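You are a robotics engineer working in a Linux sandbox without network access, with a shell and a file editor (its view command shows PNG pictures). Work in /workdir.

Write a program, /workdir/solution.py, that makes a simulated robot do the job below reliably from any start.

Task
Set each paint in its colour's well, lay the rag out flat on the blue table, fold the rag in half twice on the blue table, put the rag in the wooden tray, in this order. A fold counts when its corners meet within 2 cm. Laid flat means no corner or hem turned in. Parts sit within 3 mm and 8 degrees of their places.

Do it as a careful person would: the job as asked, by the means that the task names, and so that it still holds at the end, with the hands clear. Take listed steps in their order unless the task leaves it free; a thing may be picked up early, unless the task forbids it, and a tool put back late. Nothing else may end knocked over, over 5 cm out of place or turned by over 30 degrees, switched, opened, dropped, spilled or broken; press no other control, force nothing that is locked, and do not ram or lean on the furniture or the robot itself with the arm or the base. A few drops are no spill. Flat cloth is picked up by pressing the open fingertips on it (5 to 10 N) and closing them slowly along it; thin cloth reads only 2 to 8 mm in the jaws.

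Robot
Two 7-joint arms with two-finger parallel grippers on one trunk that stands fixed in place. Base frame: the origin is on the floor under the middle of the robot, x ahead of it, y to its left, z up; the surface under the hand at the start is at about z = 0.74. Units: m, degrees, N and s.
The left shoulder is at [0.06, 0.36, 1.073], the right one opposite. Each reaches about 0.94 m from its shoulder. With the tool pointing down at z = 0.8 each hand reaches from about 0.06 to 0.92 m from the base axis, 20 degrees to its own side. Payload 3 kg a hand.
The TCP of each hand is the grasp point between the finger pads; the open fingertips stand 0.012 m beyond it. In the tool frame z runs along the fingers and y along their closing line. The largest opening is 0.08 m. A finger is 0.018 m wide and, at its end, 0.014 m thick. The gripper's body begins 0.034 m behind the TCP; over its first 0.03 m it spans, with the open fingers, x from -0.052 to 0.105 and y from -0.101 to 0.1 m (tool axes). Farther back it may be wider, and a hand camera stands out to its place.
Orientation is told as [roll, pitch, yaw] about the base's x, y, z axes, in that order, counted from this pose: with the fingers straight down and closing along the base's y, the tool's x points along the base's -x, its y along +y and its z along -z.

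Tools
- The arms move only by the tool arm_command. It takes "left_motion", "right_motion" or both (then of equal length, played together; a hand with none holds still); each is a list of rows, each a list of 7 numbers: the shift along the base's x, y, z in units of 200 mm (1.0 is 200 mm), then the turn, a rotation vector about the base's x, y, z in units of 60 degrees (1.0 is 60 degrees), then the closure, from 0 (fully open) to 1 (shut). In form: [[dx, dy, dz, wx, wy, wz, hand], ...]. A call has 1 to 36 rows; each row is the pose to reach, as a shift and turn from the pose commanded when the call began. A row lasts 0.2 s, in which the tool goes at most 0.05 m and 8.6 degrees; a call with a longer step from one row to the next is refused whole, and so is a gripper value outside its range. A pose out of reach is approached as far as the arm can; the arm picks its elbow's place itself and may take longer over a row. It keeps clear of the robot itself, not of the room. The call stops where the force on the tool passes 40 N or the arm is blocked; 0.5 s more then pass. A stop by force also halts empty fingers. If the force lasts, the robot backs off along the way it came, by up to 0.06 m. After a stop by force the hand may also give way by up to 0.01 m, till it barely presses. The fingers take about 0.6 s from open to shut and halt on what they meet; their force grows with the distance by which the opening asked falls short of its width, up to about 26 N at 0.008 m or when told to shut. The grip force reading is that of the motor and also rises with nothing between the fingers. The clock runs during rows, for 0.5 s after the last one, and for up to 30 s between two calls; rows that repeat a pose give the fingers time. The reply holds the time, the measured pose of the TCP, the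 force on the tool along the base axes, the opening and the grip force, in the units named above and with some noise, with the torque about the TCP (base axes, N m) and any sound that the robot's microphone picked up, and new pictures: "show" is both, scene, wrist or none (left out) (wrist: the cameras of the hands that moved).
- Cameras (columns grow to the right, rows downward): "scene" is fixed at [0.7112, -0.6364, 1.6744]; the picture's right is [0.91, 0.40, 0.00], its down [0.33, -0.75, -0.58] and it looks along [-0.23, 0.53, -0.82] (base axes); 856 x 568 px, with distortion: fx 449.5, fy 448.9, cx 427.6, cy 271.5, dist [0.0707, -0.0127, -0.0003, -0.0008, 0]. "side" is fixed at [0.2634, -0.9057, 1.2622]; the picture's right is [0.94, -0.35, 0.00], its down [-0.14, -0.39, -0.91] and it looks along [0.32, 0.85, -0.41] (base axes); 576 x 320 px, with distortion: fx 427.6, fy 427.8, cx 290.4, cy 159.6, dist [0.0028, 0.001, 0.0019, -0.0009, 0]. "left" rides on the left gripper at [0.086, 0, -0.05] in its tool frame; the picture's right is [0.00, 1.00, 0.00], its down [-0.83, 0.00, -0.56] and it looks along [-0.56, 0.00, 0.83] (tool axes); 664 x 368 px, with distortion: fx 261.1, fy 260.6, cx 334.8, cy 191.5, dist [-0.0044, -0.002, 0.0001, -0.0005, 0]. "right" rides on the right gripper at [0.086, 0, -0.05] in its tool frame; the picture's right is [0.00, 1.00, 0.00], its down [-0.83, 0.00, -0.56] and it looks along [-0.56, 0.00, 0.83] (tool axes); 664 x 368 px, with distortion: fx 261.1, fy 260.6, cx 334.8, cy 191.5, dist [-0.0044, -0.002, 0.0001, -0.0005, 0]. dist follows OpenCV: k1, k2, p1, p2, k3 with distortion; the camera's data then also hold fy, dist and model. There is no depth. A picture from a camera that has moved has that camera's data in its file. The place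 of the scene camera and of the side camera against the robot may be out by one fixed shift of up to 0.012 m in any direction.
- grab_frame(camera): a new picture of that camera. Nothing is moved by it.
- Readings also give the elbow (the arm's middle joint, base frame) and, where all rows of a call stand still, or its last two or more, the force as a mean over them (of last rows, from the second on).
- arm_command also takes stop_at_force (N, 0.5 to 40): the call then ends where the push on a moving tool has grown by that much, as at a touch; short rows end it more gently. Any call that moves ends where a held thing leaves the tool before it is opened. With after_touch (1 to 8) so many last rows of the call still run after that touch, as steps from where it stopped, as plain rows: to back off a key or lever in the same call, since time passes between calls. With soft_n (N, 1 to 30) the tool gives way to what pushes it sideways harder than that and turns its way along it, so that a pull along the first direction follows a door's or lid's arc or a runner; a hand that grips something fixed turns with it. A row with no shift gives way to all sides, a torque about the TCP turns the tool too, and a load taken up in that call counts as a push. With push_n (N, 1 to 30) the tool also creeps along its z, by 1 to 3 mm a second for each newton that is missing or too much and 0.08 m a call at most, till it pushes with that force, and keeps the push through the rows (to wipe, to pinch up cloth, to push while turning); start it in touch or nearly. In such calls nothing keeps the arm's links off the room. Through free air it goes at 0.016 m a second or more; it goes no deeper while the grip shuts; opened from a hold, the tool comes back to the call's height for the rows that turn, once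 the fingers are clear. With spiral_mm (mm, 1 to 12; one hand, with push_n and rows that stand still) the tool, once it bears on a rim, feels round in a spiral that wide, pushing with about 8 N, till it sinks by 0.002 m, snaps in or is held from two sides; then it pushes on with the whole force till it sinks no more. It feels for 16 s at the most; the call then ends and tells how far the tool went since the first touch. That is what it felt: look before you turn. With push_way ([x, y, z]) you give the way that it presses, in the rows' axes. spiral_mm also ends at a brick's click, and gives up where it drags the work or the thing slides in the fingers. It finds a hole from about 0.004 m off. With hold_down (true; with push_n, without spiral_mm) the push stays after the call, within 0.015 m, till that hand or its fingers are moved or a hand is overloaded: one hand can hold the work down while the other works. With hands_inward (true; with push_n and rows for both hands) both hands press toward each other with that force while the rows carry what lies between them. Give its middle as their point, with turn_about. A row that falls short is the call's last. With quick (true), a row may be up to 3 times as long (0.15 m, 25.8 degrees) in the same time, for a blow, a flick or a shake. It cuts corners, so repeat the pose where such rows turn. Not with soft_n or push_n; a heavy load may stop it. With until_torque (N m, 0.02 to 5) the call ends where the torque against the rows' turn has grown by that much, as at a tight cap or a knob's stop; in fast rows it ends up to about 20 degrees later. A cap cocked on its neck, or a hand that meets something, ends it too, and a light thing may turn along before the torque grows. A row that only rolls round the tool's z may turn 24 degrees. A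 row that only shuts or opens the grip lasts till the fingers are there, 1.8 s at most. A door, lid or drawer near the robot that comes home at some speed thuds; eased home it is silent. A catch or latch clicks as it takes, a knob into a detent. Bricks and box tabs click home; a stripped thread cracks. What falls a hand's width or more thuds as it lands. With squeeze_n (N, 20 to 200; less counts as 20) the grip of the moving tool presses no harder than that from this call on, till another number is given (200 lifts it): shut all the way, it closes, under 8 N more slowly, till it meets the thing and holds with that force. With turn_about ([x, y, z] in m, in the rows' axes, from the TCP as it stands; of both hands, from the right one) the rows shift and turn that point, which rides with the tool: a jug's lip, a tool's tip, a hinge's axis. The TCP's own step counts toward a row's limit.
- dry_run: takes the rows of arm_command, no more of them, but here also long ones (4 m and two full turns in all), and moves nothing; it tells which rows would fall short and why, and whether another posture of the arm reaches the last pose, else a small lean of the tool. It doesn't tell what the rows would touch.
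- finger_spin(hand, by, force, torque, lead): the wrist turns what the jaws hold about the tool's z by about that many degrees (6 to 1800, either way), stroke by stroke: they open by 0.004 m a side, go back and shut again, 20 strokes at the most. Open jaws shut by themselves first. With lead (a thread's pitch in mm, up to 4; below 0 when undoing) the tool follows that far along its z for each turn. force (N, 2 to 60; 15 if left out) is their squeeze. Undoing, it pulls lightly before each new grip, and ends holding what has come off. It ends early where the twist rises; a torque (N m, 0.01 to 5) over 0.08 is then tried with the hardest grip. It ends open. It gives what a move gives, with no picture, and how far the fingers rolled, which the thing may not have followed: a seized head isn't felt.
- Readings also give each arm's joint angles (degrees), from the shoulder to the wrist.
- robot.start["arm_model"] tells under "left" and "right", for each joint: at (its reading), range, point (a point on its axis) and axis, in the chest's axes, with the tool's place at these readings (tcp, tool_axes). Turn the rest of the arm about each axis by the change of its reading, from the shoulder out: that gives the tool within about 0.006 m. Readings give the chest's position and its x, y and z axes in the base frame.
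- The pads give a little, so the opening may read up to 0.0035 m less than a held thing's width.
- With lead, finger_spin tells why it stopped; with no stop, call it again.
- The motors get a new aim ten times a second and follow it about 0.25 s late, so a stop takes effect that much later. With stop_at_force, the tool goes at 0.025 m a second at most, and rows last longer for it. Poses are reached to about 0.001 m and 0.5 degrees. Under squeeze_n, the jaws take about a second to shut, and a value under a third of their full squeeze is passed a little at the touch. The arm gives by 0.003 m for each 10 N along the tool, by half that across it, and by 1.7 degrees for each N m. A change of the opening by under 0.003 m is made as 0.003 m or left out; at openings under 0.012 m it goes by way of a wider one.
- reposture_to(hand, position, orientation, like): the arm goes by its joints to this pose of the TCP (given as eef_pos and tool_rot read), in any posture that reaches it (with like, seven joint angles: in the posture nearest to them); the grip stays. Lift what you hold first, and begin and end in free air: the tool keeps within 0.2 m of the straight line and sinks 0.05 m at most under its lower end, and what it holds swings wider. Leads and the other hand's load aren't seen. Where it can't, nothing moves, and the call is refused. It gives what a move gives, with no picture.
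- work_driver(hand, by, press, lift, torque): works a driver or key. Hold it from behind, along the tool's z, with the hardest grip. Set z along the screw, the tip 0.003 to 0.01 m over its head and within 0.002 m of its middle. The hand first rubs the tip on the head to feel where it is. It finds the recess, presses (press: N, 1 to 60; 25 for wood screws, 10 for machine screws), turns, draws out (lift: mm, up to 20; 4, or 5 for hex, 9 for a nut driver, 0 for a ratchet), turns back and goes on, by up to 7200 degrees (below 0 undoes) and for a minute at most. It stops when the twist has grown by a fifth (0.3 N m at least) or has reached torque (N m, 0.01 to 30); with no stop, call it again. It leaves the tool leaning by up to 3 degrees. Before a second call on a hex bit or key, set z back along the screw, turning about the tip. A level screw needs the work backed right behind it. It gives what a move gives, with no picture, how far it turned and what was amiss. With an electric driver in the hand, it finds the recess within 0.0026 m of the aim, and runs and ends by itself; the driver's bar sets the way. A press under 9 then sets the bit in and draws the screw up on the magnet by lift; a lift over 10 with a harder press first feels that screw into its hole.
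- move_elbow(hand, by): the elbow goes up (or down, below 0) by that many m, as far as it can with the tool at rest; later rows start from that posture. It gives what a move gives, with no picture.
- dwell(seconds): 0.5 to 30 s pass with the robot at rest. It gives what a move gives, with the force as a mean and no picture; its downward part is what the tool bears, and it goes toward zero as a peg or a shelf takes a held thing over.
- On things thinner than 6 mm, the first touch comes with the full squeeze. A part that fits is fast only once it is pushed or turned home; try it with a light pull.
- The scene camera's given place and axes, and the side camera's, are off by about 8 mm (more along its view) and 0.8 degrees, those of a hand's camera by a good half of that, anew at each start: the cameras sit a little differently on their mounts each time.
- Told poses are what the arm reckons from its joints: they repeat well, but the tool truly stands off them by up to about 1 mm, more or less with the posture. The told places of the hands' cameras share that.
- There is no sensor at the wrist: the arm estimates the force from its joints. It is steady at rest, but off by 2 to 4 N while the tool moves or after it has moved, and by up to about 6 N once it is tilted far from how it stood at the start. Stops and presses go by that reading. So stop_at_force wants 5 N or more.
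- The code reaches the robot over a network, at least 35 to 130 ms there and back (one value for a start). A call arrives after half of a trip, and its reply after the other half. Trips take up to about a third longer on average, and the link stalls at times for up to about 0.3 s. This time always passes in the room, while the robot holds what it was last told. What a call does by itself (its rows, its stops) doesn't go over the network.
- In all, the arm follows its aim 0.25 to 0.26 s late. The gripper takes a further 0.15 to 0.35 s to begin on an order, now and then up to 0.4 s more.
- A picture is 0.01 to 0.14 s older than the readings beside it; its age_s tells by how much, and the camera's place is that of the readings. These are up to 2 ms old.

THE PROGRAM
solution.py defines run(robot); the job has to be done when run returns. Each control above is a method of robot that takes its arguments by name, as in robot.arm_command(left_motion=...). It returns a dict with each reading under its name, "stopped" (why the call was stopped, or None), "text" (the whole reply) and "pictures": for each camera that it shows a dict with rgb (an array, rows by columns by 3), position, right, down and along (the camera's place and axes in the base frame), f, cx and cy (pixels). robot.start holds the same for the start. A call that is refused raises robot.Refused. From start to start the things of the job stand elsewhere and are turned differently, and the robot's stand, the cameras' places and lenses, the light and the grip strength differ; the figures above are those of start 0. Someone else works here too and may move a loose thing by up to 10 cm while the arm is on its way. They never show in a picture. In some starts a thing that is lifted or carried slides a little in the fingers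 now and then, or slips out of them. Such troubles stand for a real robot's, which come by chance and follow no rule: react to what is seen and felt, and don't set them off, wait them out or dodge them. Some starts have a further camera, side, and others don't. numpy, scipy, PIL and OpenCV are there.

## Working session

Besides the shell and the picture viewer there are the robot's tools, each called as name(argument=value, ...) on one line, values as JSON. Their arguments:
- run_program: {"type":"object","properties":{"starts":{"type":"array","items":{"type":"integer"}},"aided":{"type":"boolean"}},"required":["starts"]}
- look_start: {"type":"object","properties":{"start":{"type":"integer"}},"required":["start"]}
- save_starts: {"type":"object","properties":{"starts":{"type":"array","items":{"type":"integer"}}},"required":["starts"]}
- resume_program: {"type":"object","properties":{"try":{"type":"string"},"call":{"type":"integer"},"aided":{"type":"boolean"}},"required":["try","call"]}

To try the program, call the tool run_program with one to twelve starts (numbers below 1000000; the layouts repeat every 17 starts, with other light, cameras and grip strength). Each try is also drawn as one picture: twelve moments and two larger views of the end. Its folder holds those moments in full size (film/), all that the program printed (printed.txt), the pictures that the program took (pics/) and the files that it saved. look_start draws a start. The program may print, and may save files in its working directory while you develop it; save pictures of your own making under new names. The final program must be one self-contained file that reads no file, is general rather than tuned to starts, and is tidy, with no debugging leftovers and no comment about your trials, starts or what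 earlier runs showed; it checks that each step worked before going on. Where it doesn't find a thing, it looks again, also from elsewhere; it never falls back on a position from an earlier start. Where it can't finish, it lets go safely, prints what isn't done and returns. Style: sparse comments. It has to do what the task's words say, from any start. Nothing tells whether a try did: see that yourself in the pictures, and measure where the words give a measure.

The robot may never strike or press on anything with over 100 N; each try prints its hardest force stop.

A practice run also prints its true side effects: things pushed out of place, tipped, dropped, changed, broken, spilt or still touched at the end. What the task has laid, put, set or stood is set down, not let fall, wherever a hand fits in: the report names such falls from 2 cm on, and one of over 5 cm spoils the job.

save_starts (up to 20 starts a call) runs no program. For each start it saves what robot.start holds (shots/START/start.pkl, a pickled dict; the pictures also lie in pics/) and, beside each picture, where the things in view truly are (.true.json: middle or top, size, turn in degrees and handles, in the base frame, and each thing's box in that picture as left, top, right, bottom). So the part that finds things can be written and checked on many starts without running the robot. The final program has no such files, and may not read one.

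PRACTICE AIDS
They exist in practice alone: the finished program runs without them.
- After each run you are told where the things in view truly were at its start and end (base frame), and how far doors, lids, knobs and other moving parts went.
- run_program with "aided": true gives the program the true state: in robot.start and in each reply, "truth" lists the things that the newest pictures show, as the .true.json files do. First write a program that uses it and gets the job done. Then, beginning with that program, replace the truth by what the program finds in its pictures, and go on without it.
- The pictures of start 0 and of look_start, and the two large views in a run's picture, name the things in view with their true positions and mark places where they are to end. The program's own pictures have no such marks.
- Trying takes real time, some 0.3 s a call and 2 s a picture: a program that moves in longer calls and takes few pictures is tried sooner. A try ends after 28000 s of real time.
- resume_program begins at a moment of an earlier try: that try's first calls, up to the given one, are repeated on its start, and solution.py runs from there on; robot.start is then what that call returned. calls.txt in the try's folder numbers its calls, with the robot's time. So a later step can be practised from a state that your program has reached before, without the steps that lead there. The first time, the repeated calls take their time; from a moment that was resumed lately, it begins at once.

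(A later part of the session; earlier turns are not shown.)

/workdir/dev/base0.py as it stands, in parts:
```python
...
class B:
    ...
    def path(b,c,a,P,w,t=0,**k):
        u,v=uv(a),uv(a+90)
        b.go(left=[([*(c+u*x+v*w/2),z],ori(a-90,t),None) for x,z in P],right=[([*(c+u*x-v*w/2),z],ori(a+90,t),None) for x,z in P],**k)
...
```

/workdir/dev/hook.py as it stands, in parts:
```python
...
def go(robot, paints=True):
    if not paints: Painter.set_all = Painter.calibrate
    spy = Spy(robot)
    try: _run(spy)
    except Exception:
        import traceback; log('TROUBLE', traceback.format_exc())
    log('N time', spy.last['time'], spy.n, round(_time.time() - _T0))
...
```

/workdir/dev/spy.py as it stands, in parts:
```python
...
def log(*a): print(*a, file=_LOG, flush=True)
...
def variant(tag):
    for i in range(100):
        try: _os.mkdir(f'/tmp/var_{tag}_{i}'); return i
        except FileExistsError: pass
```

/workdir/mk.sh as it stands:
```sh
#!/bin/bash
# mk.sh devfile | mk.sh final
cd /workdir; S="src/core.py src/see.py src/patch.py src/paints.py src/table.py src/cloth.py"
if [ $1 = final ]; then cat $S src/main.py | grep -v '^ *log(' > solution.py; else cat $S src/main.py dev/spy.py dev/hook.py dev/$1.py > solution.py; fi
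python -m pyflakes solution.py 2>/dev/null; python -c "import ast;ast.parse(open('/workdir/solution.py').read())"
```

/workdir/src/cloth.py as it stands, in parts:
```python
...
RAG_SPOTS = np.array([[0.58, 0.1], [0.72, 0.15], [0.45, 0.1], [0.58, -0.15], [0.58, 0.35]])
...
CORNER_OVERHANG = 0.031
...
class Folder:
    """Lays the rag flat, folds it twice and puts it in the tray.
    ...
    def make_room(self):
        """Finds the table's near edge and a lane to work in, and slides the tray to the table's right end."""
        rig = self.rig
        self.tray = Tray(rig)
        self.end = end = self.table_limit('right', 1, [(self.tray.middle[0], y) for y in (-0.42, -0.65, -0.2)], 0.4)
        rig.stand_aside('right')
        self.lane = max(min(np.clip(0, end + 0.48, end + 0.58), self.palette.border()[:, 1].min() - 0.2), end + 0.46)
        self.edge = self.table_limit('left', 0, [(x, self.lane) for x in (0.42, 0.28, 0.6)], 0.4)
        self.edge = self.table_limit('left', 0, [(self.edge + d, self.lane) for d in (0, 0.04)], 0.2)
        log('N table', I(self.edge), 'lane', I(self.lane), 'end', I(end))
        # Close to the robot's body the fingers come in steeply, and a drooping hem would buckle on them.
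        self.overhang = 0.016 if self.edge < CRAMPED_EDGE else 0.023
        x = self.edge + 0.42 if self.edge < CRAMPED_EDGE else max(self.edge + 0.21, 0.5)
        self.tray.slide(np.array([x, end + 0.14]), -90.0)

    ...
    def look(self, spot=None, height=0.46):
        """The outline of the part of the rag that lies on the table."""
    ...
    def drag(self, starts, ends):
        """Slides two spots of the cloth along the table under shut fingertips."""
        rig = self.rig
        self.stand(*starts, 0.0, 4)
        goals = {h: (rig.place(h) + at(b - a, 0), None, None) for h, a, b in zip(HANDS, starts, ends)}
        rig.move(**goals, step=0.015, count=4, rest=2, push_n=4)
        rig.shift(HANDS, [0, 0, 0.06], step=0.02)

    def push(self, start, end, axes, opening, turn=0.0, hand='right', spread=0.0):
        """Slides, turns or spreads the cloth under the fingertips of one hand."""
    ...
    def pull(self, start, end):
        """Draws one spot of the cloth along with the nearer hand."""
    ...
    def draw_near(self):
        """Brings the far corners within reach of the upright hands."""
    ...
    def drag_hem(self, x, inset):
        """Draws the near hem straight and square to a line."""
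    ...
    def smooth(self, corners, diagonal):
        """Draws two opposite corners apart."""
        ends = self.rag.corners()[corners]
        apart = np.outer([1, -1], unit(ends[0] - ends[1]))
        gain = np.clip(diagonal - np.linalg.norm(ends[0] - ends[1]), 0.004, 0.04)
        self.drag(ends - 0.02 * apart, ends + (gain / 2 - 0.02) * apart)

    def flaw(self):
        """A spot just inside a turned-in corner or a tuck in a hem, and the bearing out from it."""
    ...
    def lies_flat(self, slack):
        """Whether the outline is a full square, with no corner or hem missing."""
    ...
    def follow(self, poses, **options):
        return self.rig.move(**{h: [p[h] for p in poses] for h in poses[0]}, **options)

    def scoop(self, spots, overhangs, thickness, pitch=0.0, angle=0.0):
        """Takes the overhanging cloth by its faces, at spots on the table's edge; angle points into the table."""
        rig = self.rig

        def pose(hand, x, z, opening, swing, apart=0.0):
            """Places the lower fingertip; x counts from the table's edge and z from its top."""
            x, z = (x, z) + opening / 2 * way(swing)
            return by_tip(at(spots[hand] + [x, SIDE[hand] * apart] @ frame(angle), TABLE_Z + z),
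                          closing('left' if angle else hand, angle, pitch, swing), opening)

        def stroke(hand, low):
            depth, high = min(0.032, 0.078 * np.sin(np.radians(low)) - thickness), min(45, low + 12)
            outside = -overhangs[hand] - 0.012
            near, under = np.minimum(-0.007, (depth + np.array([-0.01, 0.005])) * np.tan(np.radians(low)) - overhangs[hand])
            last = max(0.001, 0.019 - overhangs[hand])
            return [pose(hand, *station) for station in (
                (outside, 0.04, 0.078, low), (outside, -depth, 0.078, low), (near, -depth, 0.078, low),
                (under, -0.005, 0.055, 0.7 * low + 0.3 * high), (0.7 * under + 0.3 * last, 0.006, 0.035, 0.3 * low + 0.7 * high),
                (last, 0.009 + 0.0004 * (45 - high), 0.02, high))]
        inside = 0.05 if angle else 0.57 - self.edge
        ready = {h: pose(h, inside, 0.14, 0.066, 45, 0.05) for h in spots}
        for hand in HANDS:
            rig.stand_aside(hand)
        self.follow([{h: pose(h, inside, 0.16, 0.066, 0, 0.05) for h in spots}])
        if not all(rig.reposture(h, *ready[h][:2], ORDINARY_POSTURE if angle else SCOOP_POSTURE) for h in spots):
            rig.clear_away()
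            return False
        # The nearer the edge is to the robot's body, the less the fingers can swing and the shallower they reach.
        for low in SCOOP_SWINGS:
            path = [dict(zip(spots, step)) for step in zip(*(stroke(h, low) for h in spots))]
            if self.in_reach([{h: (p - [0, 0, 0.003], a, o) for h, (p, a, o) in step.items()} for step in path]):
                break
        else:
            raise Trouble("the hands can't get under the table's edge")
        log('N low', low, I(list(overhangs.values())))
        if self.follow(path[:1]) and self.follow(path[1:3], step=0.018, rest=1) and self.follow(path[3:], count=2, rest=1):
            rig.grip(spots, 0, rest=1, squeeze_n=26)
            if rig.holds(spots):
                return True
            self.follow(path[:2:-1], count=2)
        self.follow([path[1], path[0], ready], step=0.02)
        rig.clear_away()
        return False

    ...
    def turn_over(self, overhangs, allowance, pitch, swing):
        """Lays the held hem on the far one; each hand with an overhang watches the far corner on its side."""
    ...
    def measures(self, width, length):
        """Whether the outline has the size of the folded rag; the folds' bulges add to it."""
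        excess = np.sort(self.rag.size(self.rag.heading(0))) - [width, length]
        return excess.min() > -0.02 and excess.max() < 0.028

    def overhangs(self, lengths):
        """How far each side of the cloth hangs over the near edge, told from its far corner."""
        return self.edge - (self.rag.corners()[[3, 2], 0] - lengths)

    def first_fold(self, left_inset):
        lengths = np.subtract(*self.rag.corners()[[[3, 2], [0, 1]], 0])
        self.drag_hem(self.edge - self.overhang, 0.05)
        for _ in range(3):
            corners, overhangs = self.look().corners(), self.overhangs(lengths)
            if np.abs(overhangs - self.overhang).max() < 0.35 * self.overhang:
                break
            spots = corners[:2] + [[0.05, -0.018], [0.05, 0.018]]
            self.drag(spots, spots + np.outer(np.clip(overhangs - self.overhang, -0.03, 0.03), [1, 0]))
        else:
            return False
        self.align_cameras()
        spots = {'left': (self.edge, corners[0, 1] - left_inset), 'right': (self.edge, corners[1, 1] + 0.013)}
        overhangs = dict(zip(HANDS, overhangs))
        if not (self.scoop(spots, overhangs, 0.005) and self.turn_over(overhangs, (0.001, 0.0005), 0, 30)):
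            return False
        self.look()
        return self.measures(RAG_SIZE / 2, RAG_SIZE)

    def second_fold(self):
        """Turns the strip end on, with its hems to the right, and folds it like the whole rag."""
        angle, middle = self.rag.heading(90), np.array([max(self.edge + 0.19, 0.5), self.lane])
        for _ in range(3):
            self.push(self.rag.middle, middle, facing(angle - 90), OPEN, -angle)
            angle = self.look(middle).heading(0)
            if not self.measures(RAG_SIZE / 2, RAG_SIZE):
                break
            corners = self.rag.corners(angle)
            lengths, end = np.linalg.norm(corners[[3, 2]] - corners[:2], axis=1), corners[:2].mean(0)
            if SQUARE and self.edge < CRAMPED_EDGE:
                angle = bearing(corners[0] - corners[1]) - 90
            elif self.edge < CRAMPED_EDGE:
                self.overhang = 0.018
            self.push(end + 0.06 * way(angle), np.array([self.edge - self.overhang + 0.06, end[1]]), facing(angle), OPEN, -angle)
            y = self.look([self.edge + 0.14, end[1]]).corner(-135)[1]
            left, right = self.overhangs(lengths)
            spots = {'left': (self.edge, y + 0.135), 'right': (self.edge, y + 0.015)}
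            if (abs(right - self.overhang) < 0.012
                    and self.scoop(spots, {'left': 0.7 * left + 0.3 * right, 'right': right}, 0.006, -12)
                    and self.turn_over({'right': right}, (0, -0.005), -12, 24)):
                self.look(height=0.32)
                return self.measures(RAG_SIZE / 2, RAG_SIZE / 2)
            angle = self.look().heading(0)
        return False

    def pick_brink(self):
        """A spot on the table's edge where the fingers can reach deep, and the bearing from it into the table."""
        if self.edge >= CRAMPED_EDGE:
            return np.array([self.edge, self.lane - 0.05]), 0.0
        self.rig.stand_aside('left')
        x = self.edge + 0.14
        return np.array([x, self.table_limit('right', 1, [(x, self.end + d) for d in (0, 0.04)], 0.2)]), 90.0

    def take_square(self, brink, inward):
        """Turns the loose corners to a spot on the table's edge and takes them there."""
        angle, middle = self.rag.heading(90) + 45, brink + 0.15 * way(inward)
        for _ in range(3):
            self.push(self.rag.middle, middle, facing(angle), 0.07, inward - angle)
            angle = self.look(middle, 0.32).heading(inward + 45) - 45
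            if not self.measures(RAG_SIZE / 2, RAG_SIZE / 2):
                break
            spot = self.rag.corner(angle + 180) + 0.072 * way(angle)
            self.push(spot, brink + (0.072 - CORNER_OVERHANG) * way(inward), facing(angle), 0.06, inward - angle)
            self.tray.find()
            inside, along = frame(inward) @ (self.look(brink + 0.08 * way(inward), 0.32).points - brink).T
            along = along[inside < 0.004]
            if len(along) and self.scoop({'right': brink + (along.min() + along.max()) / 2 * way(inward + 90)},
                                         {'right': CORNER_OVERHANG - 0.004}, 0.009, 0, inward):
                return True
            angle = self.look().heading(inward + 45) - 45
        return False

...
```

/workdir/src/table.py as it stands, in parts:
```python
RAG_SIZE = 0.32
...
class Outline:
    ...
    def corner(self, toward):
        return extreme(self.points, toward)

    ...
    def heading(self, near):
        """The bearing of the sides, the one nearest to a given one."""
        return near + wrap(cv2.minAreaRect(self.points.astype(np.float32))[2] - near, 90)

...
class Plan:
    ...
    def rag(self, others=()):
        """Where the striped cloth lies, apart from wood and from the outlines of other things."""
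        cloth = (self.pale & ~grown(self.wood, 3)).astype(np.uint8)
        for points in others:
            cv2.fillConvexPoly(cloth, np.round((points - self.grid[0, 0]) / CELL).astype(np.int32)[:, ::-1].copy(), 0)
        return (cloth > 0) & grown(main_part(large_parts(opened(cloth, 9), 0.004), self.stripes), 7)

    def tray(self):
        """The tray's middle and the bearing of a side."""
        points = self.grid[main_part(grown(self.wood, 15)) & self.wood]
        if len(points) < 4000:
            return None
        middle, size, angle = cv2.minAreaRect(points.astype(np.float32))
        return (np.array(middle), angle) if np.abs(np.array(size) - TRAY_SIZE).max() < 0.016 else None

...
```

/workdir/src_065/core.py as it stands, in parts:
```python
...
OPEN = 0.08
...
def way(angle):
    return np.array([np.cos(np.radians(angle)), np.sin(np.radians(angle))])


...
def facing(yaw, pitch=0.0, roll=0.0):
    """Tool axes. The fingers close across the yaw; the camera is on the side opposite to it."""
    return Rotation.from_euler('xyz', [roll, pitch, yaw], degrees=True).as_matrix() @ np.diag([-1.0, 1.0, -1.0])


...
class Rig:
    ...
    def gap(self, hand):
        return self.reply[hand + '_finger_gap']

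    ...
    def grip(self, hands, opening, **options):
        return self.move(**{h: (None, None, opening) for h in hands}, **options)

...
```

```bash
cd /workdir; cat dev/hook.py dev/spy.py dev/r3.py dev/r5.py dev/r6.py dev/r7.py; cat dev/res.py dev/ld.py dev/sheet.py
```

```text
START = int(_os.getcwd().split('start')[-1])
import sys as _sys
def I(a): return np.round(np.asarray(a, float) * 1000).astype(int)
def UV(spy, name, o=(0, 0), fresh=False):
    if not spy.truth: return
    if fresh: spy.grab_frame(camera='scene')
    t = spy.thing('rag')
    if not t or 'own_corners' not in t[0]: return
    t = t[0]; c = np.array(t['own_corners']); d = c[:, :2] - o; D = lambda i, j: int(1000 * np.linalg.norm(c[i] - c[j]))
    log('UV', name, 'u', I(d[:, 0]), 'v', I(d[:, 1]), 'z', I(c[:, 2] - 0.74), 'max', max(D(i, j) for i in range(4) for j in range(4)), 'top', round(t['top_z'] * 1000 - 740), 'open', t['lies_open'])
    return c
def _wrap(cls, name, after):
    f = getattr(cls, name)
    def g(s, *a, **k):
        who = _sys._getframe(1).f_code.co_name; log('>>', name, 'from', who); r = f(s, *a, **k); after(s, r, who); return r
    setattr(cls, name, g)
_view = Rig.view
def _v(s, h): s.last_view = _view(s, h); return s.last_view
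Rig.view = _v
_N = {}
def _tag(who): _N[who] = _N.get(who, 0) + 1; return f'{who}{_N[who]}'
def _shot(view, name, middle, z, points=None):
    g = make_grid(middle, 0.21, 0.001); im = view.plan(g, z)[0][..., ::-1].copy()
    if points is not None: cv2.polylines(im, [np.round((points - g[0, 0]) / 0.001).astype(np.int32)[:, ::-1].copy()], True, (0, 255, 0))
    cv2.imwrite(f't_{name}.png', im[::-1, ::-1])
def _look(s, rag, who):
    n = _tag(who); _shot(s.rig.last_view, n, rag.middle, RAG_Z, rag.points); c = rag.corners(); a = rag.heading(0)
    log('SEE', n, 'u', I(c[:, 0] - s.edge), 'v', I(c[:, 1]), 'size', I(rag.size(a)), 'angle', round(a, 1), 'area', round(rag.area / 0.1024, 3)); UV(s.rig.robot, n, (s.edge, 0))
_wrap(Folder, 'look', _look)
def _scoop(s, r, who):
    n = _tag('shut_' + who); log('N', n, r, s.rig.gap('left'), s.rig.gap('right')); UV(s.rig.robot, n, (s.edge, 0), True)
_wrap(Folder, 'scoop', _scoop)
for _n in ('first_fold', 'second_fold', 'lay_flat', 'take_square', 'lay_in_tray', 'turn_over'): _wrap(Folder, _n, lambda s, r, who, n=_n: log('N', n, r))
def _tray(s, r, who):
    n = _tag('tray'); _shot(s.rig.last_view, n, s.tray.middle, 0.748); log('N in_tray', r, s.rag and I(s.rag.size(s.rag.heading(0)))); UV(s.rig.robot, n, s.tray.middle)
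_wrap(Folder, 'in_tray', _tray)
def _find(s, r, who):
    t = s.rig.robot.truth and s.rig.robot.thing('wooden tray')
    log('TRAY', I(s.middle), round(s.angle), t and (I(s.middle - t[0]['centre'][:2]), round(wrap(s.angle - t[0]['yaw'], 90), 1)))
_wrap(Tray, 'find', _find)
_follow = Folder.follow
def _f(s, poses, **k):
    r = _follow(s, poses, **k); who = _sys._getframe(1).f_code.co_name
    if PICS and k.get('rest') and who == 'scoop':
        n = _tag(who)
        for h in poses[0]: cv2.imwrite(f'v_{n}_{h[0]}.png', _view(s.rig, h).rgb[..., ::-1])
    return r
Folder.follow = _f; PICS = True

_run = run
def go(robot, paints=True):
    if not paints: Painter.set_all = Painter.calibrate
    spy = Spy(robot)
    try: _run(spy)
    except Exception:
        import traceback; log('TROUBLE', traceback.format_exc())
    log('N time', spy.last['time'], spy.n, round(_time.time() - _T0))
def resumed(robot, run):
    import re
    L = open(f'/workdir/runs/{run:03d}_start{START}/log.txt').read().split('\n'); spy = Spy(robot); rig = Rig(spy); f = Folder(rig)
    rig.opening = {h: rig.gap(h) for h in HANDS}
    rig.camera_error['left'] = np.array(re.search(r'\[(.*?)\]', [l for l in L if l.startswith('calib')][-1])[1].split(), float)
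    f.edge, f.lane, f.end = np.array(next(l for l in L if l.startswith('N table')).split()[2::2], float) / 1000
    f.palette = object.__new__(Palette); f.palette.middle = np.array([0.6, 0.7]); f.palette.angle = 0
    return spy, rig, f


import os as _os, time as _time, json as _json
_LOG = open('log.txt', 'w')
def log(*a): print(*a, file=_LOG, flush=True)
np.set_printoptions(precision=4, suppress=True, linewidth=200)
_T0 = _time.time(); LIMIT = 3000
class Spy:
    def __init__(s, r):
        s.r = r; s.start = r.start; s.Refused = r.Refused; s.n = 0; s.truth = r.start.get('truth'); s.last = r.start
    def __getattr__(s, name):
        f = getattr(s.r, name)
        def call(**k):
            t0 = _time.time()
            if t0 - _T0 > LIMIT: raise SystemError('time')
            r = f(**k); s.n += name != 'dry_run'
            if r.get('truth'): s.truth = r['truth']
            if name == 'dry_run': return r
            if name == 'grab_frame':
                log(f"#{s.n} pic {k['camera']}")
                if r.get('truth'): _json.dump(r['truth'], open(f'truth_{s.n}.json', 'w'))
                return r
            s.last = r
            hs = [h for h in ('left', 'right') if h + '_motion' in k or k.get('hand') == h]
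            o = ' '.join(f'{a}={v}' for a, v in k.items() if not a.endswith('_motion'))
            log(f"#{s.n} t={r.get('time')} ({_time.time()-t0:.0f}s) {name if name!='arm_command' else len(k[hs[0]+'_motion'])} {o}")
            for h in hs: log(f"    {h[0]} {r[h+'_eef_pos']} {r[h+'_tool_rot']} F={r[h+'_contact_force']} gap={r[h+'_finger_gap']} gf={r[h+'_grasp_force']} q={[round(x) for x in r[h+'_joint angles']]}")
            if r.get('stopped'): log('    STOP', r['stopped'])
            for l in r['text'].split('\n'):
                if l and not l.startswith(('left_', 'right_', 'time', 'chest', 'stopped in', 'stops so far')) and 'joints allow' not in l: log('    TEXT', l)
            return r
        return call
    def thing(s, name): return [t for t in s.truth if t['name'] == name]
def variant(tag):
    for i in range(100):
        try: _os.mkdir(f'/tmp/var_{tag}_{i}'); return i
        except FileExistsError: pass

def run(robot): go(robot)

def run(robot): go(robot, START % 17 != 6)

def run(robot):
    spy, rig, f = resumed(robot, 65)
    f.look([f.edge + 0.22, f.lane]); start, out = f.flaw()
    start = np.array([f.edge + 0.329, 0.146]) - 0.022 * way(out)
    hand = 'left'; axes = tipped(closing(hand, wrap(out, 180)), out, 2)
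    point = by_tip(at(start, 0.741), axes)[0]
    rig.travel(hand, at(point, 0.785), axes, 0.0); f.touch(hand, point, axes)
    UV(rig.robot, 'touch', (f.edge, 0), True); p = rig.place(hand)
    for i in range(1, 9):
        rig.move(left=(at(p[:2] + 0.004 * i * way(out), rig.place(hand)[2] - 0.0005), None, 0.008 * i), step=0.012, count=2, rest=1, push_n=4, push_way=[0, 0, -1])
        log('N face', I(rig.place(hand)[:2] + (rig.gap(hand) / 2 + 0.014) * way(out) - [f.edge, 0]), I(rig.place(hand)[2]))
        UV(rig.robot, 'step', (f.edge, 0), True)
    rig.shift([hand], [0, 0, 0.06], step=0.02)
    f.look(); log(f.lies_flat(0.014), f.rag.tip(45))

SQUARE = (START // 17) % 2 == 0
def run(robot): log('N square', SQUARE); go(robot, START % 17 != 6)
from ld import *
import re
def nums(l,k): return np.array(re.search(k+r' \[(.*?)\]',l)[1].split(),float)
def rel(l,ref=3):
    P=np.array([nums(l,' u'),nums(l,' v'),nums(l,' z')]).T; return P
f=lambda a:','.join('%d'%x for x in a)
for d in runs(int(sys.argv[1])):
    L=open(d+'/log.txt').read().split('\n'); o=[str(sno(d))]; last=''; uv=''; ck=[]; np_=0
    for l in L:
        if l.startswith('VAR'): o.append('<'+l[4:]+'>')
        if l.startswith('N table'): o.append('e'+l.split()[2])
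        if l.startswith('UV'): uv=l
        if l.startswith('N shut') and ' False ' in l: o.append('MISS:'+l.split()[1][5:])
        if l.startswith('N low') and l!='N low 42': o.append('s'+l.split()[2])
        if l.startswith('N first_fold') and uv: P=rel(uv); o.append('F1 '+f(P[0]-P[3])+' '+f(P[1]-P[2])+('' if 'True' in l else ' NO'))
        if l.startswith('N second_fold') and uv: P=rel(uv); o.append('| F2 '+' '.join(f(P[i]-P[3]) for i in range(3))+' ='+uv.split('max ')[1].split()[0]+('' if 'True' in l else ' NO'))
        if l.startswith('N in_tray'): last=l
        elif l.startswith('UV tray'):
            P=rel(l); P[:,:2]=P[:,:2]@np.array([[1,-1],[1,1]])/-2**.5; o.append('| T '+' '.join(f(P[i]-P[3]) for i in range(3))+' ='+l.split('max ')[1].split()[0]+('' if 'True' in last else ' NO '+last[10:]))
        if re.search(r'STOP.*(40 N|block|left the)|TEXT.*reach.*\(row',l): o.append('{'+re.sub(r'\(the readings.*|stopped in | hand out of reach, approached as far as the arm can:|the force on the tool passed its limit at ','',l.strip())[:90]+'}')
        if l.startswith(('TROUBLE','  File')) or re.match('[A-Za-z]*Error',l): o.append('!! '+l[:120])
        if l.startswith('check'): ck.append(l)
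        if l.startswith('pan '): np_+=1
        if l.startswith('N table') and ck: o.insert(1,f'P{np_}/{len(ck)}')
        if l.startswith('N time'): o.append('t%d/%s'%(float(l.split()[2]),l.split()[4]))
    print(' '.join(o))
import glob,json,cv2,numpy as np,sys,os
sys.path.insert(0,'/workdir/dev')
def src(*names):
    g={}
    for n in names: exec(open(f'/workdir/src/{n}.py').read(),g)
    return g
def pics(d,cam='left',start=False):
    out=[]
    for f in sorted(glob.glob(f'{d}/pics/*_{cam}.png')):
        if '/000_' in f and not start: continue
        p=json.load(open(f[:-3]+'json')); p['rgb']=cv2.imread(f)[...,::-1].copy(); p['file']=f; out.append(p)
    return out
def tile(ims,cols,name='/workdir/dev/a.png'):
    W=max(i.shape[1] for i in ims);H=max(i.shape[0] for i in ims)
    ims=[cv2.copyMakeBorder(i,0,H-i.shape[0]+2,0,W-i.shape[1]+2,0) for i in ims]
    while len(ims)%cols: ims.append(ims[0]*0)
    cv2.imwrite(name,np.vstack([np.hstack(ims[i:i+cols]) for i in range(0,len(ims),cols)]))
def runs(n): return sorted(glob.glob(f'/workdir/runs/{n:03d}_start*'),key=lambda d:int(d.split('start')[1]))
def sno(d): return int(d.split('start')[1])
def truth0(s):
    d=json.load(open(f'/workdir/shots/{s%17}/pics/000_scene.true.json')); d=[v for v in d.values() if isinstance(v,list) and v and isinstance(v[0],dict)][0]
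    return {a['name']:a for a in d}
from ld import *
n=int(sys.argv[1]); sc=float(sys.argv[2]); names=sys.argv[3].split(','); sel=[int(a) for a in sys.argv[5:]]; mode=sys.argv[4] if len(sys.argv)>4 else 'h'
ds=[d for d in runs(n) if not sel or sno(d) in sel]
def get(d,nm):
    im=cv2.imread(f'{d}/{nm}.png')
    if im is None: return np.zeros((10,10,3),np.uint8)
    if nm.startswith('v_'): im=im[60:330,150:520]
    im=cv2.resize(im,None,fx=sc,fy=sc,interpolation=cv2.INTER_AREA); cv2.putText(im,f'{sno(d)} {nm[2:]}',(3,12),0,.4,(0,255,255),1); return im
if mode=='h': tile([get(d,nm) for nm in names for d in ds],len(ds))
elif mode=='v': tile([get(d,nm) for d in ds for nm in names],len(names))
else: tile([get(d,nm) for d in ds for nm in names],int(mode))
```

```bash
cd /workdir; for k in first_fold second_fold take_square; do echo $k; grep -h "^N shut_$k" runs/06[1-9]_*/log.txt runs/070_*/log.txt | awk '{printf "%s/%s ", $4*1000, $5*1000}'; echo; done; cd dev; python res.py 65; python res.py 70
```

```text
first_fold
2/2 1.9/1.9 2/2 1.9/1.9 1.9/1.9 1.8/1.8 2/2 2/2 1.8/1.8 1.9/1.9 2.2/1.9 1.9/1.9 1.9/1.9 2/2 1.8/1.8 2/2 1.9/1.9 1.9/1.9 1.9/1.9 1.8/2.1 1.8/1.8 2/2 1.9/1.9 1.9/1.9 1.9/1.9 2.1/2.1 2/2 1.9/2 2/2 2/2 1.7/1.9 1.8/2.1 1.8/2.1 2/2 1.9/1.9 1.9/2 2/2 1.8/1.8 2/2 3.2/2.1 1.8/2 2.7/1.9 1.8/1.8 1.8/1.8 2.4/2 1.8/2.1 1.8/1.8 2.3/1.9 1.8/1.8 2.6/1.8 2.3/2 1.9/1.9 2.3/2.1 2.4/2 2.3/2 1.8/1.8 2.4/2 1.8/1.8 1.8/2 1.9/1.9 1.8/1.8 1.8/1.8 2/1.8 1.9/1.9 1.8/1.8 2/2 1.9/1.9 2/1.8 1.9/1.9 
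second_fold
2.9/2.7 2.7/2.6 2.8/2.8 2.8/2.8 2.7/2.7 2.8/2.8 2.9/2.7 2.9/2.7 2.6/2.1 2.5/2.5 2.9/2.6 2.8/2.8 2.8/2.5 2.7/2.7 2.6/2.6 2.9/2.9 2.7/2.7 2.7/2.7 2.9/2.6 2.8/2.8 4.7/2.6 3.7/2.6 2.7/2.6 2.8/2.8 2.7/2.7 2.9/2.6 3/2.5 2.7/2.7 2.8/2.7 2.8/2.8 1.9/2.5 3.5/2.8 3.6/2.6 2.6/2.6 2.7/2.5 2.7/2.6 2.8/2.8 2.9/2.6 2.9/2.6 2.4/2.8 79.8/80 2.5/2.2 2.7/2.7 2/2.2 2.3/2.3 2/2.6 3.5/2.4 2.5/2 11/2.7 2.4/2.4 3.1/2.6 2/2.6 2.2/2.2 1.8/2.6 2.4/2.4 2/2.5 2.8/2.4 2.6/2.6 2.8/2.8 80/79.5 2.5/2.2 2.2/2.2 2.7/2.7 2/2.4 2.6/2.6 2.7/2.6 1.9/1.5 2.6/2.6 2.8/2.4 2.5/2.5 2.6/2.4 2.7/2.6 
take_square
79.8/4.6 79.8/4.4 77.4/4.5 79.7/4.7 79.7/4.6 79.8/4.6 79.8/4.4 79.7/4.3 79.6/4.6 80/4.7 79.7/4.5 79.7/4.3 79.8/4.5 79.9/4.2 79.8/4.6 79.7/4.4 79.7/4.3 79.7/4.3 80.1/4.6 79.6/4 79.6/4.4 79.7/4.7 79.8/4.4 79.8/4.4 79.8/4.5 79.8/4.6 79.8/4.6 79.8/4.6 79.8/4.4 80.1/4.2 80.1/2.1 79.6/4.4 79.8/4.4 79.8/4.4 79.8/4.5 79.8/4.4 79.9/4.4 79.4/4.6 79.5/3.7 79.4/4.6 80/4.4 80.1/1.8 79.4/2.8 79.5/3.5 80.2/4.6 79.6/4.6 79.8/1.8 80/4.6 79.9/4.4 79.6/4.4 79.6/4.4 80/4.6 79.8/4.4 79.6/4.4 79.8/4.6 79.8/4.6 80/4.4 79.6/4.4 79.7/4.6 80.1/4.7 79.6/4.4 79.7/4.7 79.6/4.6 79.7/4.6 
40 e246 s19 F1 1,4,4 5,2,4 s18 | F2 8,0,3 27,11,4 8,16,21 =29 s42 | T -106,0,26 26,108,34 -85,116,6 =172 NO False [219 200] !! TROUBLE the rag doesn't lie folded inside the tray t433/1242
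74 e246 s18 F1 4,-7,11 1,3,1 s18 | F2 -3,-3,11 13,26,7 7,27,13 =33 NO {STOP row 6 (right hand): 40 N } {STOP row 1 (right hand): 40 N } {STOP row 1 (right hand): 40 N } {STOP row 1 (right hand): 40 N } !! TROUBLE the rag doesn't lie flat t604/1878
234 P8/9 {STOP row 8 (left hand): the held thing left the tool; the commanded pose is now the measur} e346 s42 F1 -6,-2,15 -5,-3,3 s42 | F2 -1,4,9 3,5,12 -4,-1,15 =15 s42 | T -3,0,6 -7,2,7 -7,-6,14 =17 t591/1417
235 P5/5 e345 s42 F1 -4,1,5 -1,4,3 s42 | F2 3,4,1 1,1,5 -1,-2,12 =13 s42 | T 0,7,1 -2,2,5 -2,0,12 =14 t581/1391
236 P5/5 e396 s42 F1 -2,1,2 1,1,1 s42 | F2 1,3,1 6,2,6 1,2,13 =13 s42 | T 2,0,2 1,0,6 -1,-4,13 =13 t545/1359
237 P6/5 e395 {STOP row 6 (left hand): the held thing left the tool; the commanded pose is now the measur} !! TROUBLE the rag doesn't lie flat t676/1528
241 P5/5 e446 s42 F1 1,0,1 -3,-1,3 s42 | F2 1,-2,1 9,8,9 4,5,14 =15 s42 | T 1,1,2 -2,13,6 -5,7,14 =16 t554/1342
242 P5/5 e446 s42 F1 -1,2,7 0,2,2 s42 | F2 2,1,1 4,-1,4 1,-1,10 =10 s42 | T 2,2,3 0,2,5 -1,0,11 =11 t575/1421
295 e245 s18 F1 -6,-2,17 4,-2,1 s17 | F2 0,2,15 3,4,19 -5,6,18 =19 s42 | T 2,-1,9 0,4,10 -8,-1,10 =13 t430/1268
312 e244 s18 F1 -7,-4,11 -13,-3,6 s17 MISS:second_fold1 s18 | F2 -4,7,5 -77,126,2 -14,2,6 =147 s42 | T -4,8,8 -198,30,2 -23,2,7 =201 NO False [202 169] !! TROUBLE the rag doesn't lie folded inside the tray t542/1430
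329 e245 s18 F1 28,10,10 5,-7,0 s17 | F2 10,-28,11 26,-13,9 12,-10,10 =31 s42 | T 33,-12,3 29,11,8 15,2,10 =35 t432/1266
346 e245 s18 F1 -9,-4,13 -10,-1,5 s17 | F2 -3,9,7 1,17,7 -9,4,12 =18 s42 | T -4,3,2 -12,10,4 -10,-6,12 =18 t439/1219
40 e245 s18 F1 -3,2,14 0,1,2 s18 | F2 5,3,13 5,8,12 -6,5,15 =16 s42 | T 0,5,11 -7,7,10 -11,-1,15 =18 t420/734
57 e245 s18 F1 -8,-2,13 -1,0,2 s17 | F2 0,7,8 2,8,10 -8,5,11 =14 s42 | T -4,9,5 -5,11,6 -12,3,10 =16 t421/740
74 e245 s18 F1 -1,0,6 -6,2,4 s18 | F2 0,0,4 1,5,4 -3,0,11 =11 s42 | T 0,1,4 -4,3,5 -4,-3,12 =13 t436/779
91 e244 s18 F1 -1,1,6 -2,1,3 s17 | F2 2,1,4 1,6,5 -1,3,11 =11 s42 | T 0,2,4 -7,5,5 -7,2,11 =13 t435/774
295 e245 s18 F1 3,1,9 1,-4,1 s17 | F2 3,-1,3 11,5,9 1,5,15 =15 s42 | T 3,0,2 2,8,7 -7,1,14 =16 t435/758
312 e245 s18 F1 -6,-4,12 -9,-1,5 s17 MISS:second_fold1 s18 {TEXT right row 8 (row 8: joint 5, 6 at its end (1 is at the shoulder); short by 0.015 m an} s18 {TEXT right row 8 (row 8: joint 5, 6 at its end (1 is at the shoulder); short by 0.013 m an} | F2 -7,4,12 -322,32,0 -317,24,-5 =323 NO {STOP row 15 (right hand): the held thing left the tool; the commanded pose is now the meas} {STOP row 3 (left hand): the arm was blocked (arm near the other arm); the commanded pose i} {TEXT left row 2 (row 2: the arm would meet the other arm; short by 0.011 m and 0.0 degrees} {TEXT right row 2 (row 2: the arm would meet the other arm; short by 0.011 m and 0.0 degree} {TEXT left row 3 (row 3: the arm would meet the other arm; short by 0.015 m and 0.0 degrees} {TEXT right row 1 (row 1: the arm would meet the other arm; short by 0.015 m and 0.0 degree} {TEXT right row 1 (row 1: the arm would meet the other arm; short by 0.015 m and 0.0 degree} !! TROUBLE the fingertips met something above the table {TEXT right row 2 (row 2: the arm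 would meet the other arm; short by 0.015 m and 0.0 degree} t668/1112
329 e245 {STOP row 2 (left hand): 40 N } s19 F1 24,9,4 3,-7,1 s18 | F2 11,-23,6 19,-22,9 4,-22,13 =30 s42 | T 26,-10,7 26,-6,9 13,-20,12 =29 t551/919
346 e245 s19 F1 -8,-4,12 -9,-1,5 s18 | F2 -3,9,9 2,15,8 -7,3,11 =17 s42 | T -9,4,4 -13,10,5 -12,-2,11 =17 t437/759
363 e245 s18 F1 -6,3,11 -1,1,3 s18 | F2 3,6,7 2,3,8 -2,1,14 =14 s42 | T -2,5,8 -10,4,7 -12,0,13 =17 t425/776
380 e245 {STOP row 1 (right hand): 40 N } s18 F1 -5,5,5 3,4,2 s18 | F2 6,6,2 -1,0,5 -3,1,10 =13 s42 | T 0,6,3 -2,-2,5 -4,-3,11 =13 t420/759
397 e245 s18 F1 -9,0,4 -7,-1,5 s17 | F2 0,9,4 -5,13,8 -181,96,13 =205 {STOP row 3 (left hand): the held thing left the tool; the commanded pose is now the measur} {STOP row 18 (right hand): the held thing left the tool; the commanded pose is now the meas} {STOP row 22 (left hand): the held thing left the tool; the commanded pose is now the measu} {STOP row 21 (left hand): the held thing left the tool; the commanded pose is now the measu} {STOP row 20 (left hand): the held thing left the tool; the commanded pose is now the measu} {TEXT right row 10 (row 10: the arm would meet the other arm; short by 0.01 m and 1.0 degre} {STOP row 1 (left hand): the arm was blocked (hand on the other arm); the commanded pose is} {TEXT left row 1 (row 1: the arm would meet the other arm; short by 0.019 m and 2.0 degrees} {TEXT right row 1 (row 1: the arm would meet the other arm; short by 0.023 m and 1.0 degree} {TEXT left row 2 (row 2: the arm would meet the other arm; short by 0.022 m and 1.0 degrees} {TEXT left row 1 (row 1: the arm would meet the other arm; short by 0.02 m and 1.0 degrees)} {TEXT left row 1 (row 1: the arm would meet the other arm; short by 0.023 m and 1.0 degrees} !! TROUBLE the fingertips met something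 above the table t714/1278
414 e245 s18 F1 -2,0,13 4,-1,1 s18 | F2 3,1,9 4,3,11 -4,4,13 =14 s42 | T 2,2,9 -1,4,10 -9,-1,13 =16 t407/733
```

```bash
cd /workdir; python - <<'E'
import re
s=open('src/cloth.py').read()
old=s[s.index("        def stroke(hand, low):"):s.index("        inside = 0.05 if angle")]
new='''        def stroke(hand, low):
            depth, high = min(0.032, 0.078 * np.sin(np.radians(low)) - thickness), min(45, low + 12)
            outside, last = -overhangs[hand] - 0.012, max(0.001, 0.019 - overhangs[hand])
            under = min(-0.008, (depth - 0.008) * np.tan(np.radians(low)) - overhangs[hand])
            top = 0.009 + 0.0004 * (45 - high)
            return [pose(hand, *station) for station in (
                (outside, 0.04, 0.078, low), (outside, -depth, 0.078, low), (under, -depth, 0.078, low),
                (under, -0.004, 0.078, 0.7 * low + 0.3 * high), (0.7 * under + 0.3 * last, 0.006, 0.078, 0.3 * low + 0.7 * high),
                (last, top, 0.078, high), (last, top, 0.02, high))]
'''
s=s.replace(old,new)
old=s[s.index("        if self.follow(path[:1]) and self.follow(path[1:3]"):s.index("        self.follow([path[1], path[0], ready]")]
new='''        if (self.follow(path[:1]) and self.follow(path[1:3], step=0.018, rest=1)
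                and self.follow(path[3:6], count=2) and self.follow(path[6:], count=11, rest=1)):
            rig.grip(spots, 0, rest=1, squeeze_n=26)
            if min(rig.gap(hand) for hand in spots) > least_gap:
                return True
            self.follow(path[:2:-1], count=4)
'''
s=s.replace(old,new)
s=s.replace("def scoop(self, spots, overhangs, thickness, pitch=0.0, angle=0.0):","def scoop(self, spots, overhangs, thickness, least_gap, pitch=0.0, angle=0.0):")
s=s.replace("self.scoop(spots, overhangs, 0.005) and","self.scoop(spots, overhangs, 0.005, 0.001) and")
s=s.replace("{'right': CORNER_OVERHANG - 0.004}, 0.009, 0, inward)","{'right': CORNER_OVERHANG - 0.004}, 0.009, 0.001, 0, inward)")
s=s.replace("self.overhang = 0.016 if","self.overhang = 0.018 if")
old=s[s.index("    def second_fold(self):"):s.index("    def pick_brink")]
new='''    def second_fold(self):
        """Turns the strip end on, with its hems to the right, and folds it like the whole rag."""
        angle, middle = self.rag.heading(90), np.array([max(self.edge + 0.19, 0.5), self.lane])
        self.push(self.rag.middle, middle, facing(angle - 90), OPEN, -angle)
        for least_gap in (0.0022, 0.0022, 0.001):
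            angle = self.look(middle).heading(0)
            if not self.measures(RAG_SIZE / 2, RAG_SIZE):
                break
            corners = self.rag.corners(angle)
            lengths, end = np.linalg.norm(corners[[3, 2]] - corners[:2], axis=1), corners[:2].mean(0)
            self.push(end + 0.06 * way(angle), np.array([self.edge - self.overhang + 0.06, self.lane]), facing(angle), OPEN, -angle)
            y = self.look([self.edge + 0.14, self.lane]).corner(-135)[1]
            left, right = self.overhangs(lengths)
            spots = {'left': (self.edge, y + 0.135), 'right': (self.edge, y + 0.015)}
            if (abs(right - self.overhang) < 0.012
                    and self.scoop(spots, {'left': 0.7 * left + 0.3 * right, 'right': right}, 0.006, least_gap, -12)
                    and self.turn_over({'right': right}, (0, -0.005), -12, 24)):
                self.look(height=0.32)
                return self.measures(RAG_SIZE / 2, RAG_SIZE / 2)
            spot = self.look().middle + [0.07, 0]
            self.push(spot, spot + [0.045, 0], facing(0), OPEN)
        return False

'''
s=s.replace(old,new)
open('src/cloth.py','w').write(s)
E
grep -n SQUARE src/*.py; cd dev; ls ../runs/064_start* -d; python sheet.py 64 0.8 t_draw_on_table1 4
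```

```text
../runs/064_start221
../runs/064_start230
../runs/064_start231
../runs/064_start232
../runs/064_start233
../runs/064_start234
../runs/064_start239
../runs/064_start240
../runs/064_start278
../runs/064_start295
../runs/064_start40
../runs/064_start74[ WARN:0@0.040] global loadsave.cpp:275 findDecoder imread_('/workdir/runs/064_start234/t_draw_on_table1.png'): can't open/read file: check file path/integrity
```

View /workdir/dev/a.png

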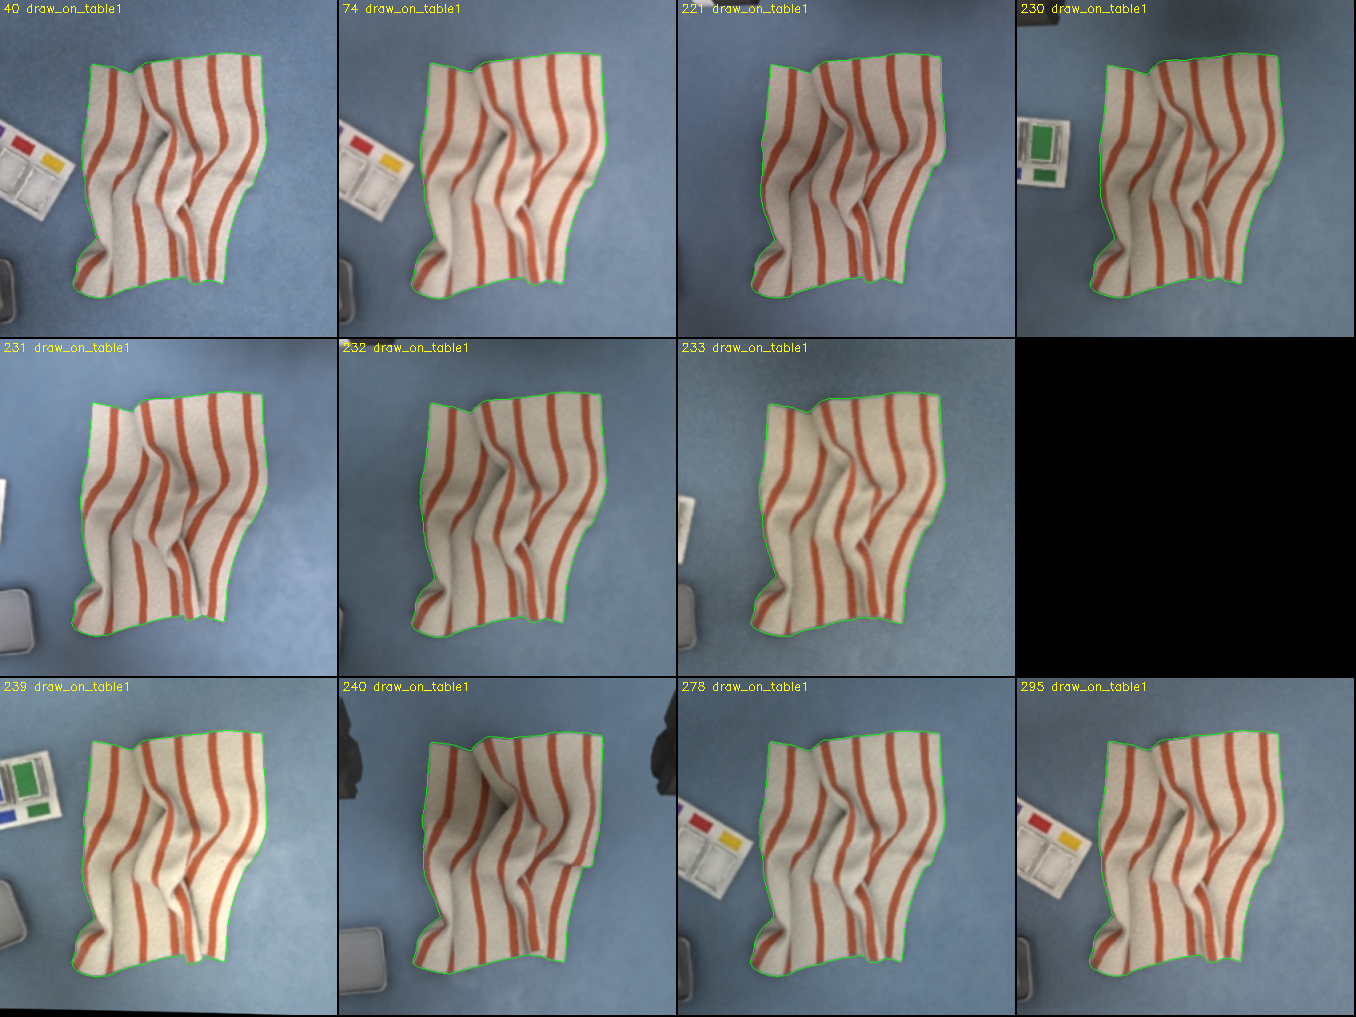

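```bash
cd /workdir; for l in $(seq 0 16); do for d in $(ls -dr runs/06[1-9]_* runs/059_* runs/057_*); do s=${d##*start}; if [ $((s%17)) = $l ] && grep -q '^SEE draw_on_table1' $d/log.txt; then echo "L$l $(grep '^N table' $d/log.txt) $(grep '^UV draw_on_table1' $d/log.txt | cut -c18-) near:$(grep -c '^SEE draw_near' $d/log.txt)"; break; fi; done; done; grep -h "^UV\|^SEE" runs/065_start235/log.txt | head -20
```

```text
L0 N table 346 lane 0 end -513  u [ 80  83 367 358] v [294 120  72 285] z [1 4 1 1] max 362 top 43 open 0.58 near:0
L1 N table 295 lane 0 end -513  u [ 81  84 370 359] v [294 120  73 285] z [1 4 1 1] max 363 top 43 open 0.58 near:0
L2 N table 495 lane -26 end -606  u [ 80  85 368 359] v [195  19 -29 186] z [1 4 1 1] max 364 top 42 open 0.58 near:2
L3 N table 446 lane 0 end -511  u [ 79  83 368 358] v [294 120  73 286] z [1 4 1 1] max 363 top 43 open 0.59 near:1
L4 N table 446 lane 67 end -413  u [ 79  83 368 358] v [394 220 173 386] z [1 4 1 1] max 363 top 43 open 0.59 near:1
L5 N table 446 lane 0 end -510  u [ 80  83 368 358] v [294 120  73 285] z [1 4 1 1] max 363 top 43 open 0.59 near:1
L6 N table 246 lane 0 end -562  u [ 80  83 368 358] v [244  70  23 235] z [1 4 1 1] max 363 top 43 open 0.59 near:0
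L7 N table 344 lane -30 end -610  u [ 82  87 370 360] v [194  16 -27 186] z [1 4 1 1] max 363 top 43 open 0.58 near:0
L8 N table 345 lane 0 end -559  u [ 81  82 373 358] v [244  72  23 236] z [1 4 1 1] max 366 top 43 open 0.6 near:0
L9 N table 395 lane 0 end -560  u [ 81  84 369 359] v [244  70  23 235] z [1 4 1 1] max 363 top 43 open 0.59 near:1
L10 N table 346 lane 23 end -457  u [ 79  83 368 358] v [344 170 123 336] z [1 4 1 1] max 363 top 43 open 0.59 near:1
L11 N table 345 lane 0 end -559  u [ 81  84 369 359] v [244  70  23 235] z [1 4 1 1] max 363 top 43 open 0.59 near:0
L12 N table 445 lane 21 end -459  u [ 80  84 369 359] v [344 170 123 336] z [1 4 1 1] max 363 top 43 open 0.59 near:1
L13 N table 346 lane -20 end -600  u [ 79  83 368 358] v [194  20 -27 185] z [1 4 1 1] max 363 top 43 open 0.59 near:0
L14 N table 345 lane 24 end -456  u [ 81  84 371 358] v [344 170 123 336] z [1 4 1 1] max 364 top 43 open 0.58 near:1
L15 N table 396 lane 0 end -565  u [ 80  82 371 357] v [244  71  23 237] z [1 4 1 1] max 365 top 43 open 0.59 near:1
L16 N table 395 lane 24 end -456  u [138 130 400 446] v [ 135  -96 -218   90] z [1 5 1 1] max 439 top 33 open 0.84 near:1
SEE draw_on_table1 u [ 74  83 371 357] v [357 169 122 337] size [322 231] angle -4.4 area 0.574
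UV draw_on_table1 u [ 81  84 371 358] v [344 170 123 336] z [1 4 1 1] max 364 top 43 open 0.58
SEE draw_near1 u [ 74  75 350 359] v [356 178  68 337] size [308 272] angle -4.6 area 0.632
UV draw_near1 u [ 81  75 350 359] v [344 180  68 337] z [1 4 1 1] max 385 top 33 open 0.65
SEE draw_on_table2 u [ 88  89 398 390] v [ 195 -116 -134  188] size [315 333] angle 0.0 area 0.921
UV draw_on_table2 u [ 88  90 400 386] v [ 195 -116 -134  182] z [1 5 1 1] max 453 top 17 open 0.96
SEE lay_flat1 u [ 40  40 354 355] v [ 193 -125 -138  180] size [335 325] angle -2.5 area 0.966
UV lay_flat1 u [ 40  41 354 356] v [ 192 -125 -137  178] z [1 5 2 1] max 454 top 10 open 1.0
SEE lay_flat2 u [ 43  37 352 361] v [ 190 -130 -137  184] size [329 329] angle -0.9 area 0.979
UV lay_flat2 u [ 43  37 352 361] v [ 190 -130 -137  184] z [1 4 2 1] max 451 top 10 open 1.0
SEE lay_flat3 u [ 43  37 356 361] v [ 190 -130 -136  184] size [329 328] angle -1.2 area 0.982
UV lay_flat3 u [ 43  38 355 361] v [ 190 -130 -137  184] z [1 4 1 1] max 451 top 7 open 1.0
SEE first_fold1 u [  1   1 297 296] v [ 186 -134 -136  186] size [305 327] angle 0.0 area 0.924
UV first_fold1 u [-20 -22 296 296] v [ 185 -133 -136  186] z [-10   2   1   1] max 450 top 7 open 1.0
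UV shut_first_fold1 u [  3  -8 296 296] v [ 185 -126 -136  186] z [28 34  1  1] max 436 top 34 open 0.98
SEE first_fold2 u [136 142 299 295] v [ 183 -143 -134  187] size [170 333] angle 0.6 area 0.509
UV first_fold2 u [292 299 300 296] v [ 186 -131 -135  185] z [6 4 1 1] max 321 top 17 open 0.52
SEE second_fold1 u [ 23  35 355 348] v [ 99 -59 -48 110] size [333 169] angle 1.5 area 0.507
UV second_fold1 u [355  38  35 354] v [-45 -57 -59 -49] z [5 3 1 1] max 320 top 17 open 0.54
SEE second_fold2 u [  1   1 302 299] v [106 -63 -58 101] size [306 171] angle -0.6 area 0.474
```

```bash
cd /workdir; cat > dev/s1.py <<'E'

def hem_to(s, near, x):
    c = s.rag.corners()[[0, 1] if near else [3, 2]]; k = 1 if near else -1
    insets = np.array([[k * 0.02, -0.02], [k * 0.02, 0.02]])
    s.drag(c + insets, [[x, s.lane + 0.16], [x, s.lane - 0.16]] + insets)
    s.rag.middle[1] = (s.rag.middle[1] + s.lane) / 2
    s.look()
def side_spots(s):
    p = s.rag.points[np.abs(s.rag.points[:, 0] - s.rag.middle[0]) < 0.004]
    return np.array([p[p[:, 1].argmax()] - [0, 0.025], p[p[:, 1].argmin()] + [0, 0.025]])
def sides(s):
    p = side_spots(s); s.drag(p, np.array([[p[0, 0], s.lane + 0.137], [p[1, 0], s.lane - 0.137]])); s.look()
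def polish(s):
    s.drag_hem(max(s.rag.corners()[:2, 0].mean() - 0.05, s.edge + 0.018), 0.03)
    for corners, diagonal in (([3, 1], 0.456), ([0, 2], 0.448)):
        s.look(); s.smooth(corners, diagonal)
    s.look(); log('N flaw', s.flaw(), s.lies_flat(0.014))
def fs(s, palette, done):
    v = 'ABCD'[variant('s1') % 4]; log('VAR', v)
    s.palette = palette; s.make_room(); s.tray.home = None
    s.look(RAG_SPOTS[0]); x = max(min(s.edge + 0.07, 0.5), s.edge + 0.025)
    if v == 'B':
        p = side_spots(s)[1]; s.pull(p, np.array([x + 0.16, s.lane - 0.135])); s.rag.middle[1] -= 0.1; s.look()
    if v == 'D':
        p = s.rag.corner(-135) + 0.02; s.pull(p, np.array([x + 0.02, s.lane - 0.1])); s.look()
        p = s.rag.corner(-45) + [-0.03, 0.02]; s.pull(p, np.array([x + 0.28, s.lane - 0.14])); s.look()
    if v == 'C':
        s.draw_near(); hem_to(s, False, x + 0.3); hem_to(s, True, x)
    else:
        hem_to(s, True, x); hem_to(s, False, x + 0.32)
    sides(s); polish(s)
Folder.fold_and_stow = fs
def run(robot): go(robot, False)
E
rm -rf /tmp/var_s1_*; ./mk.sh s1
```

```text
(no output)
```

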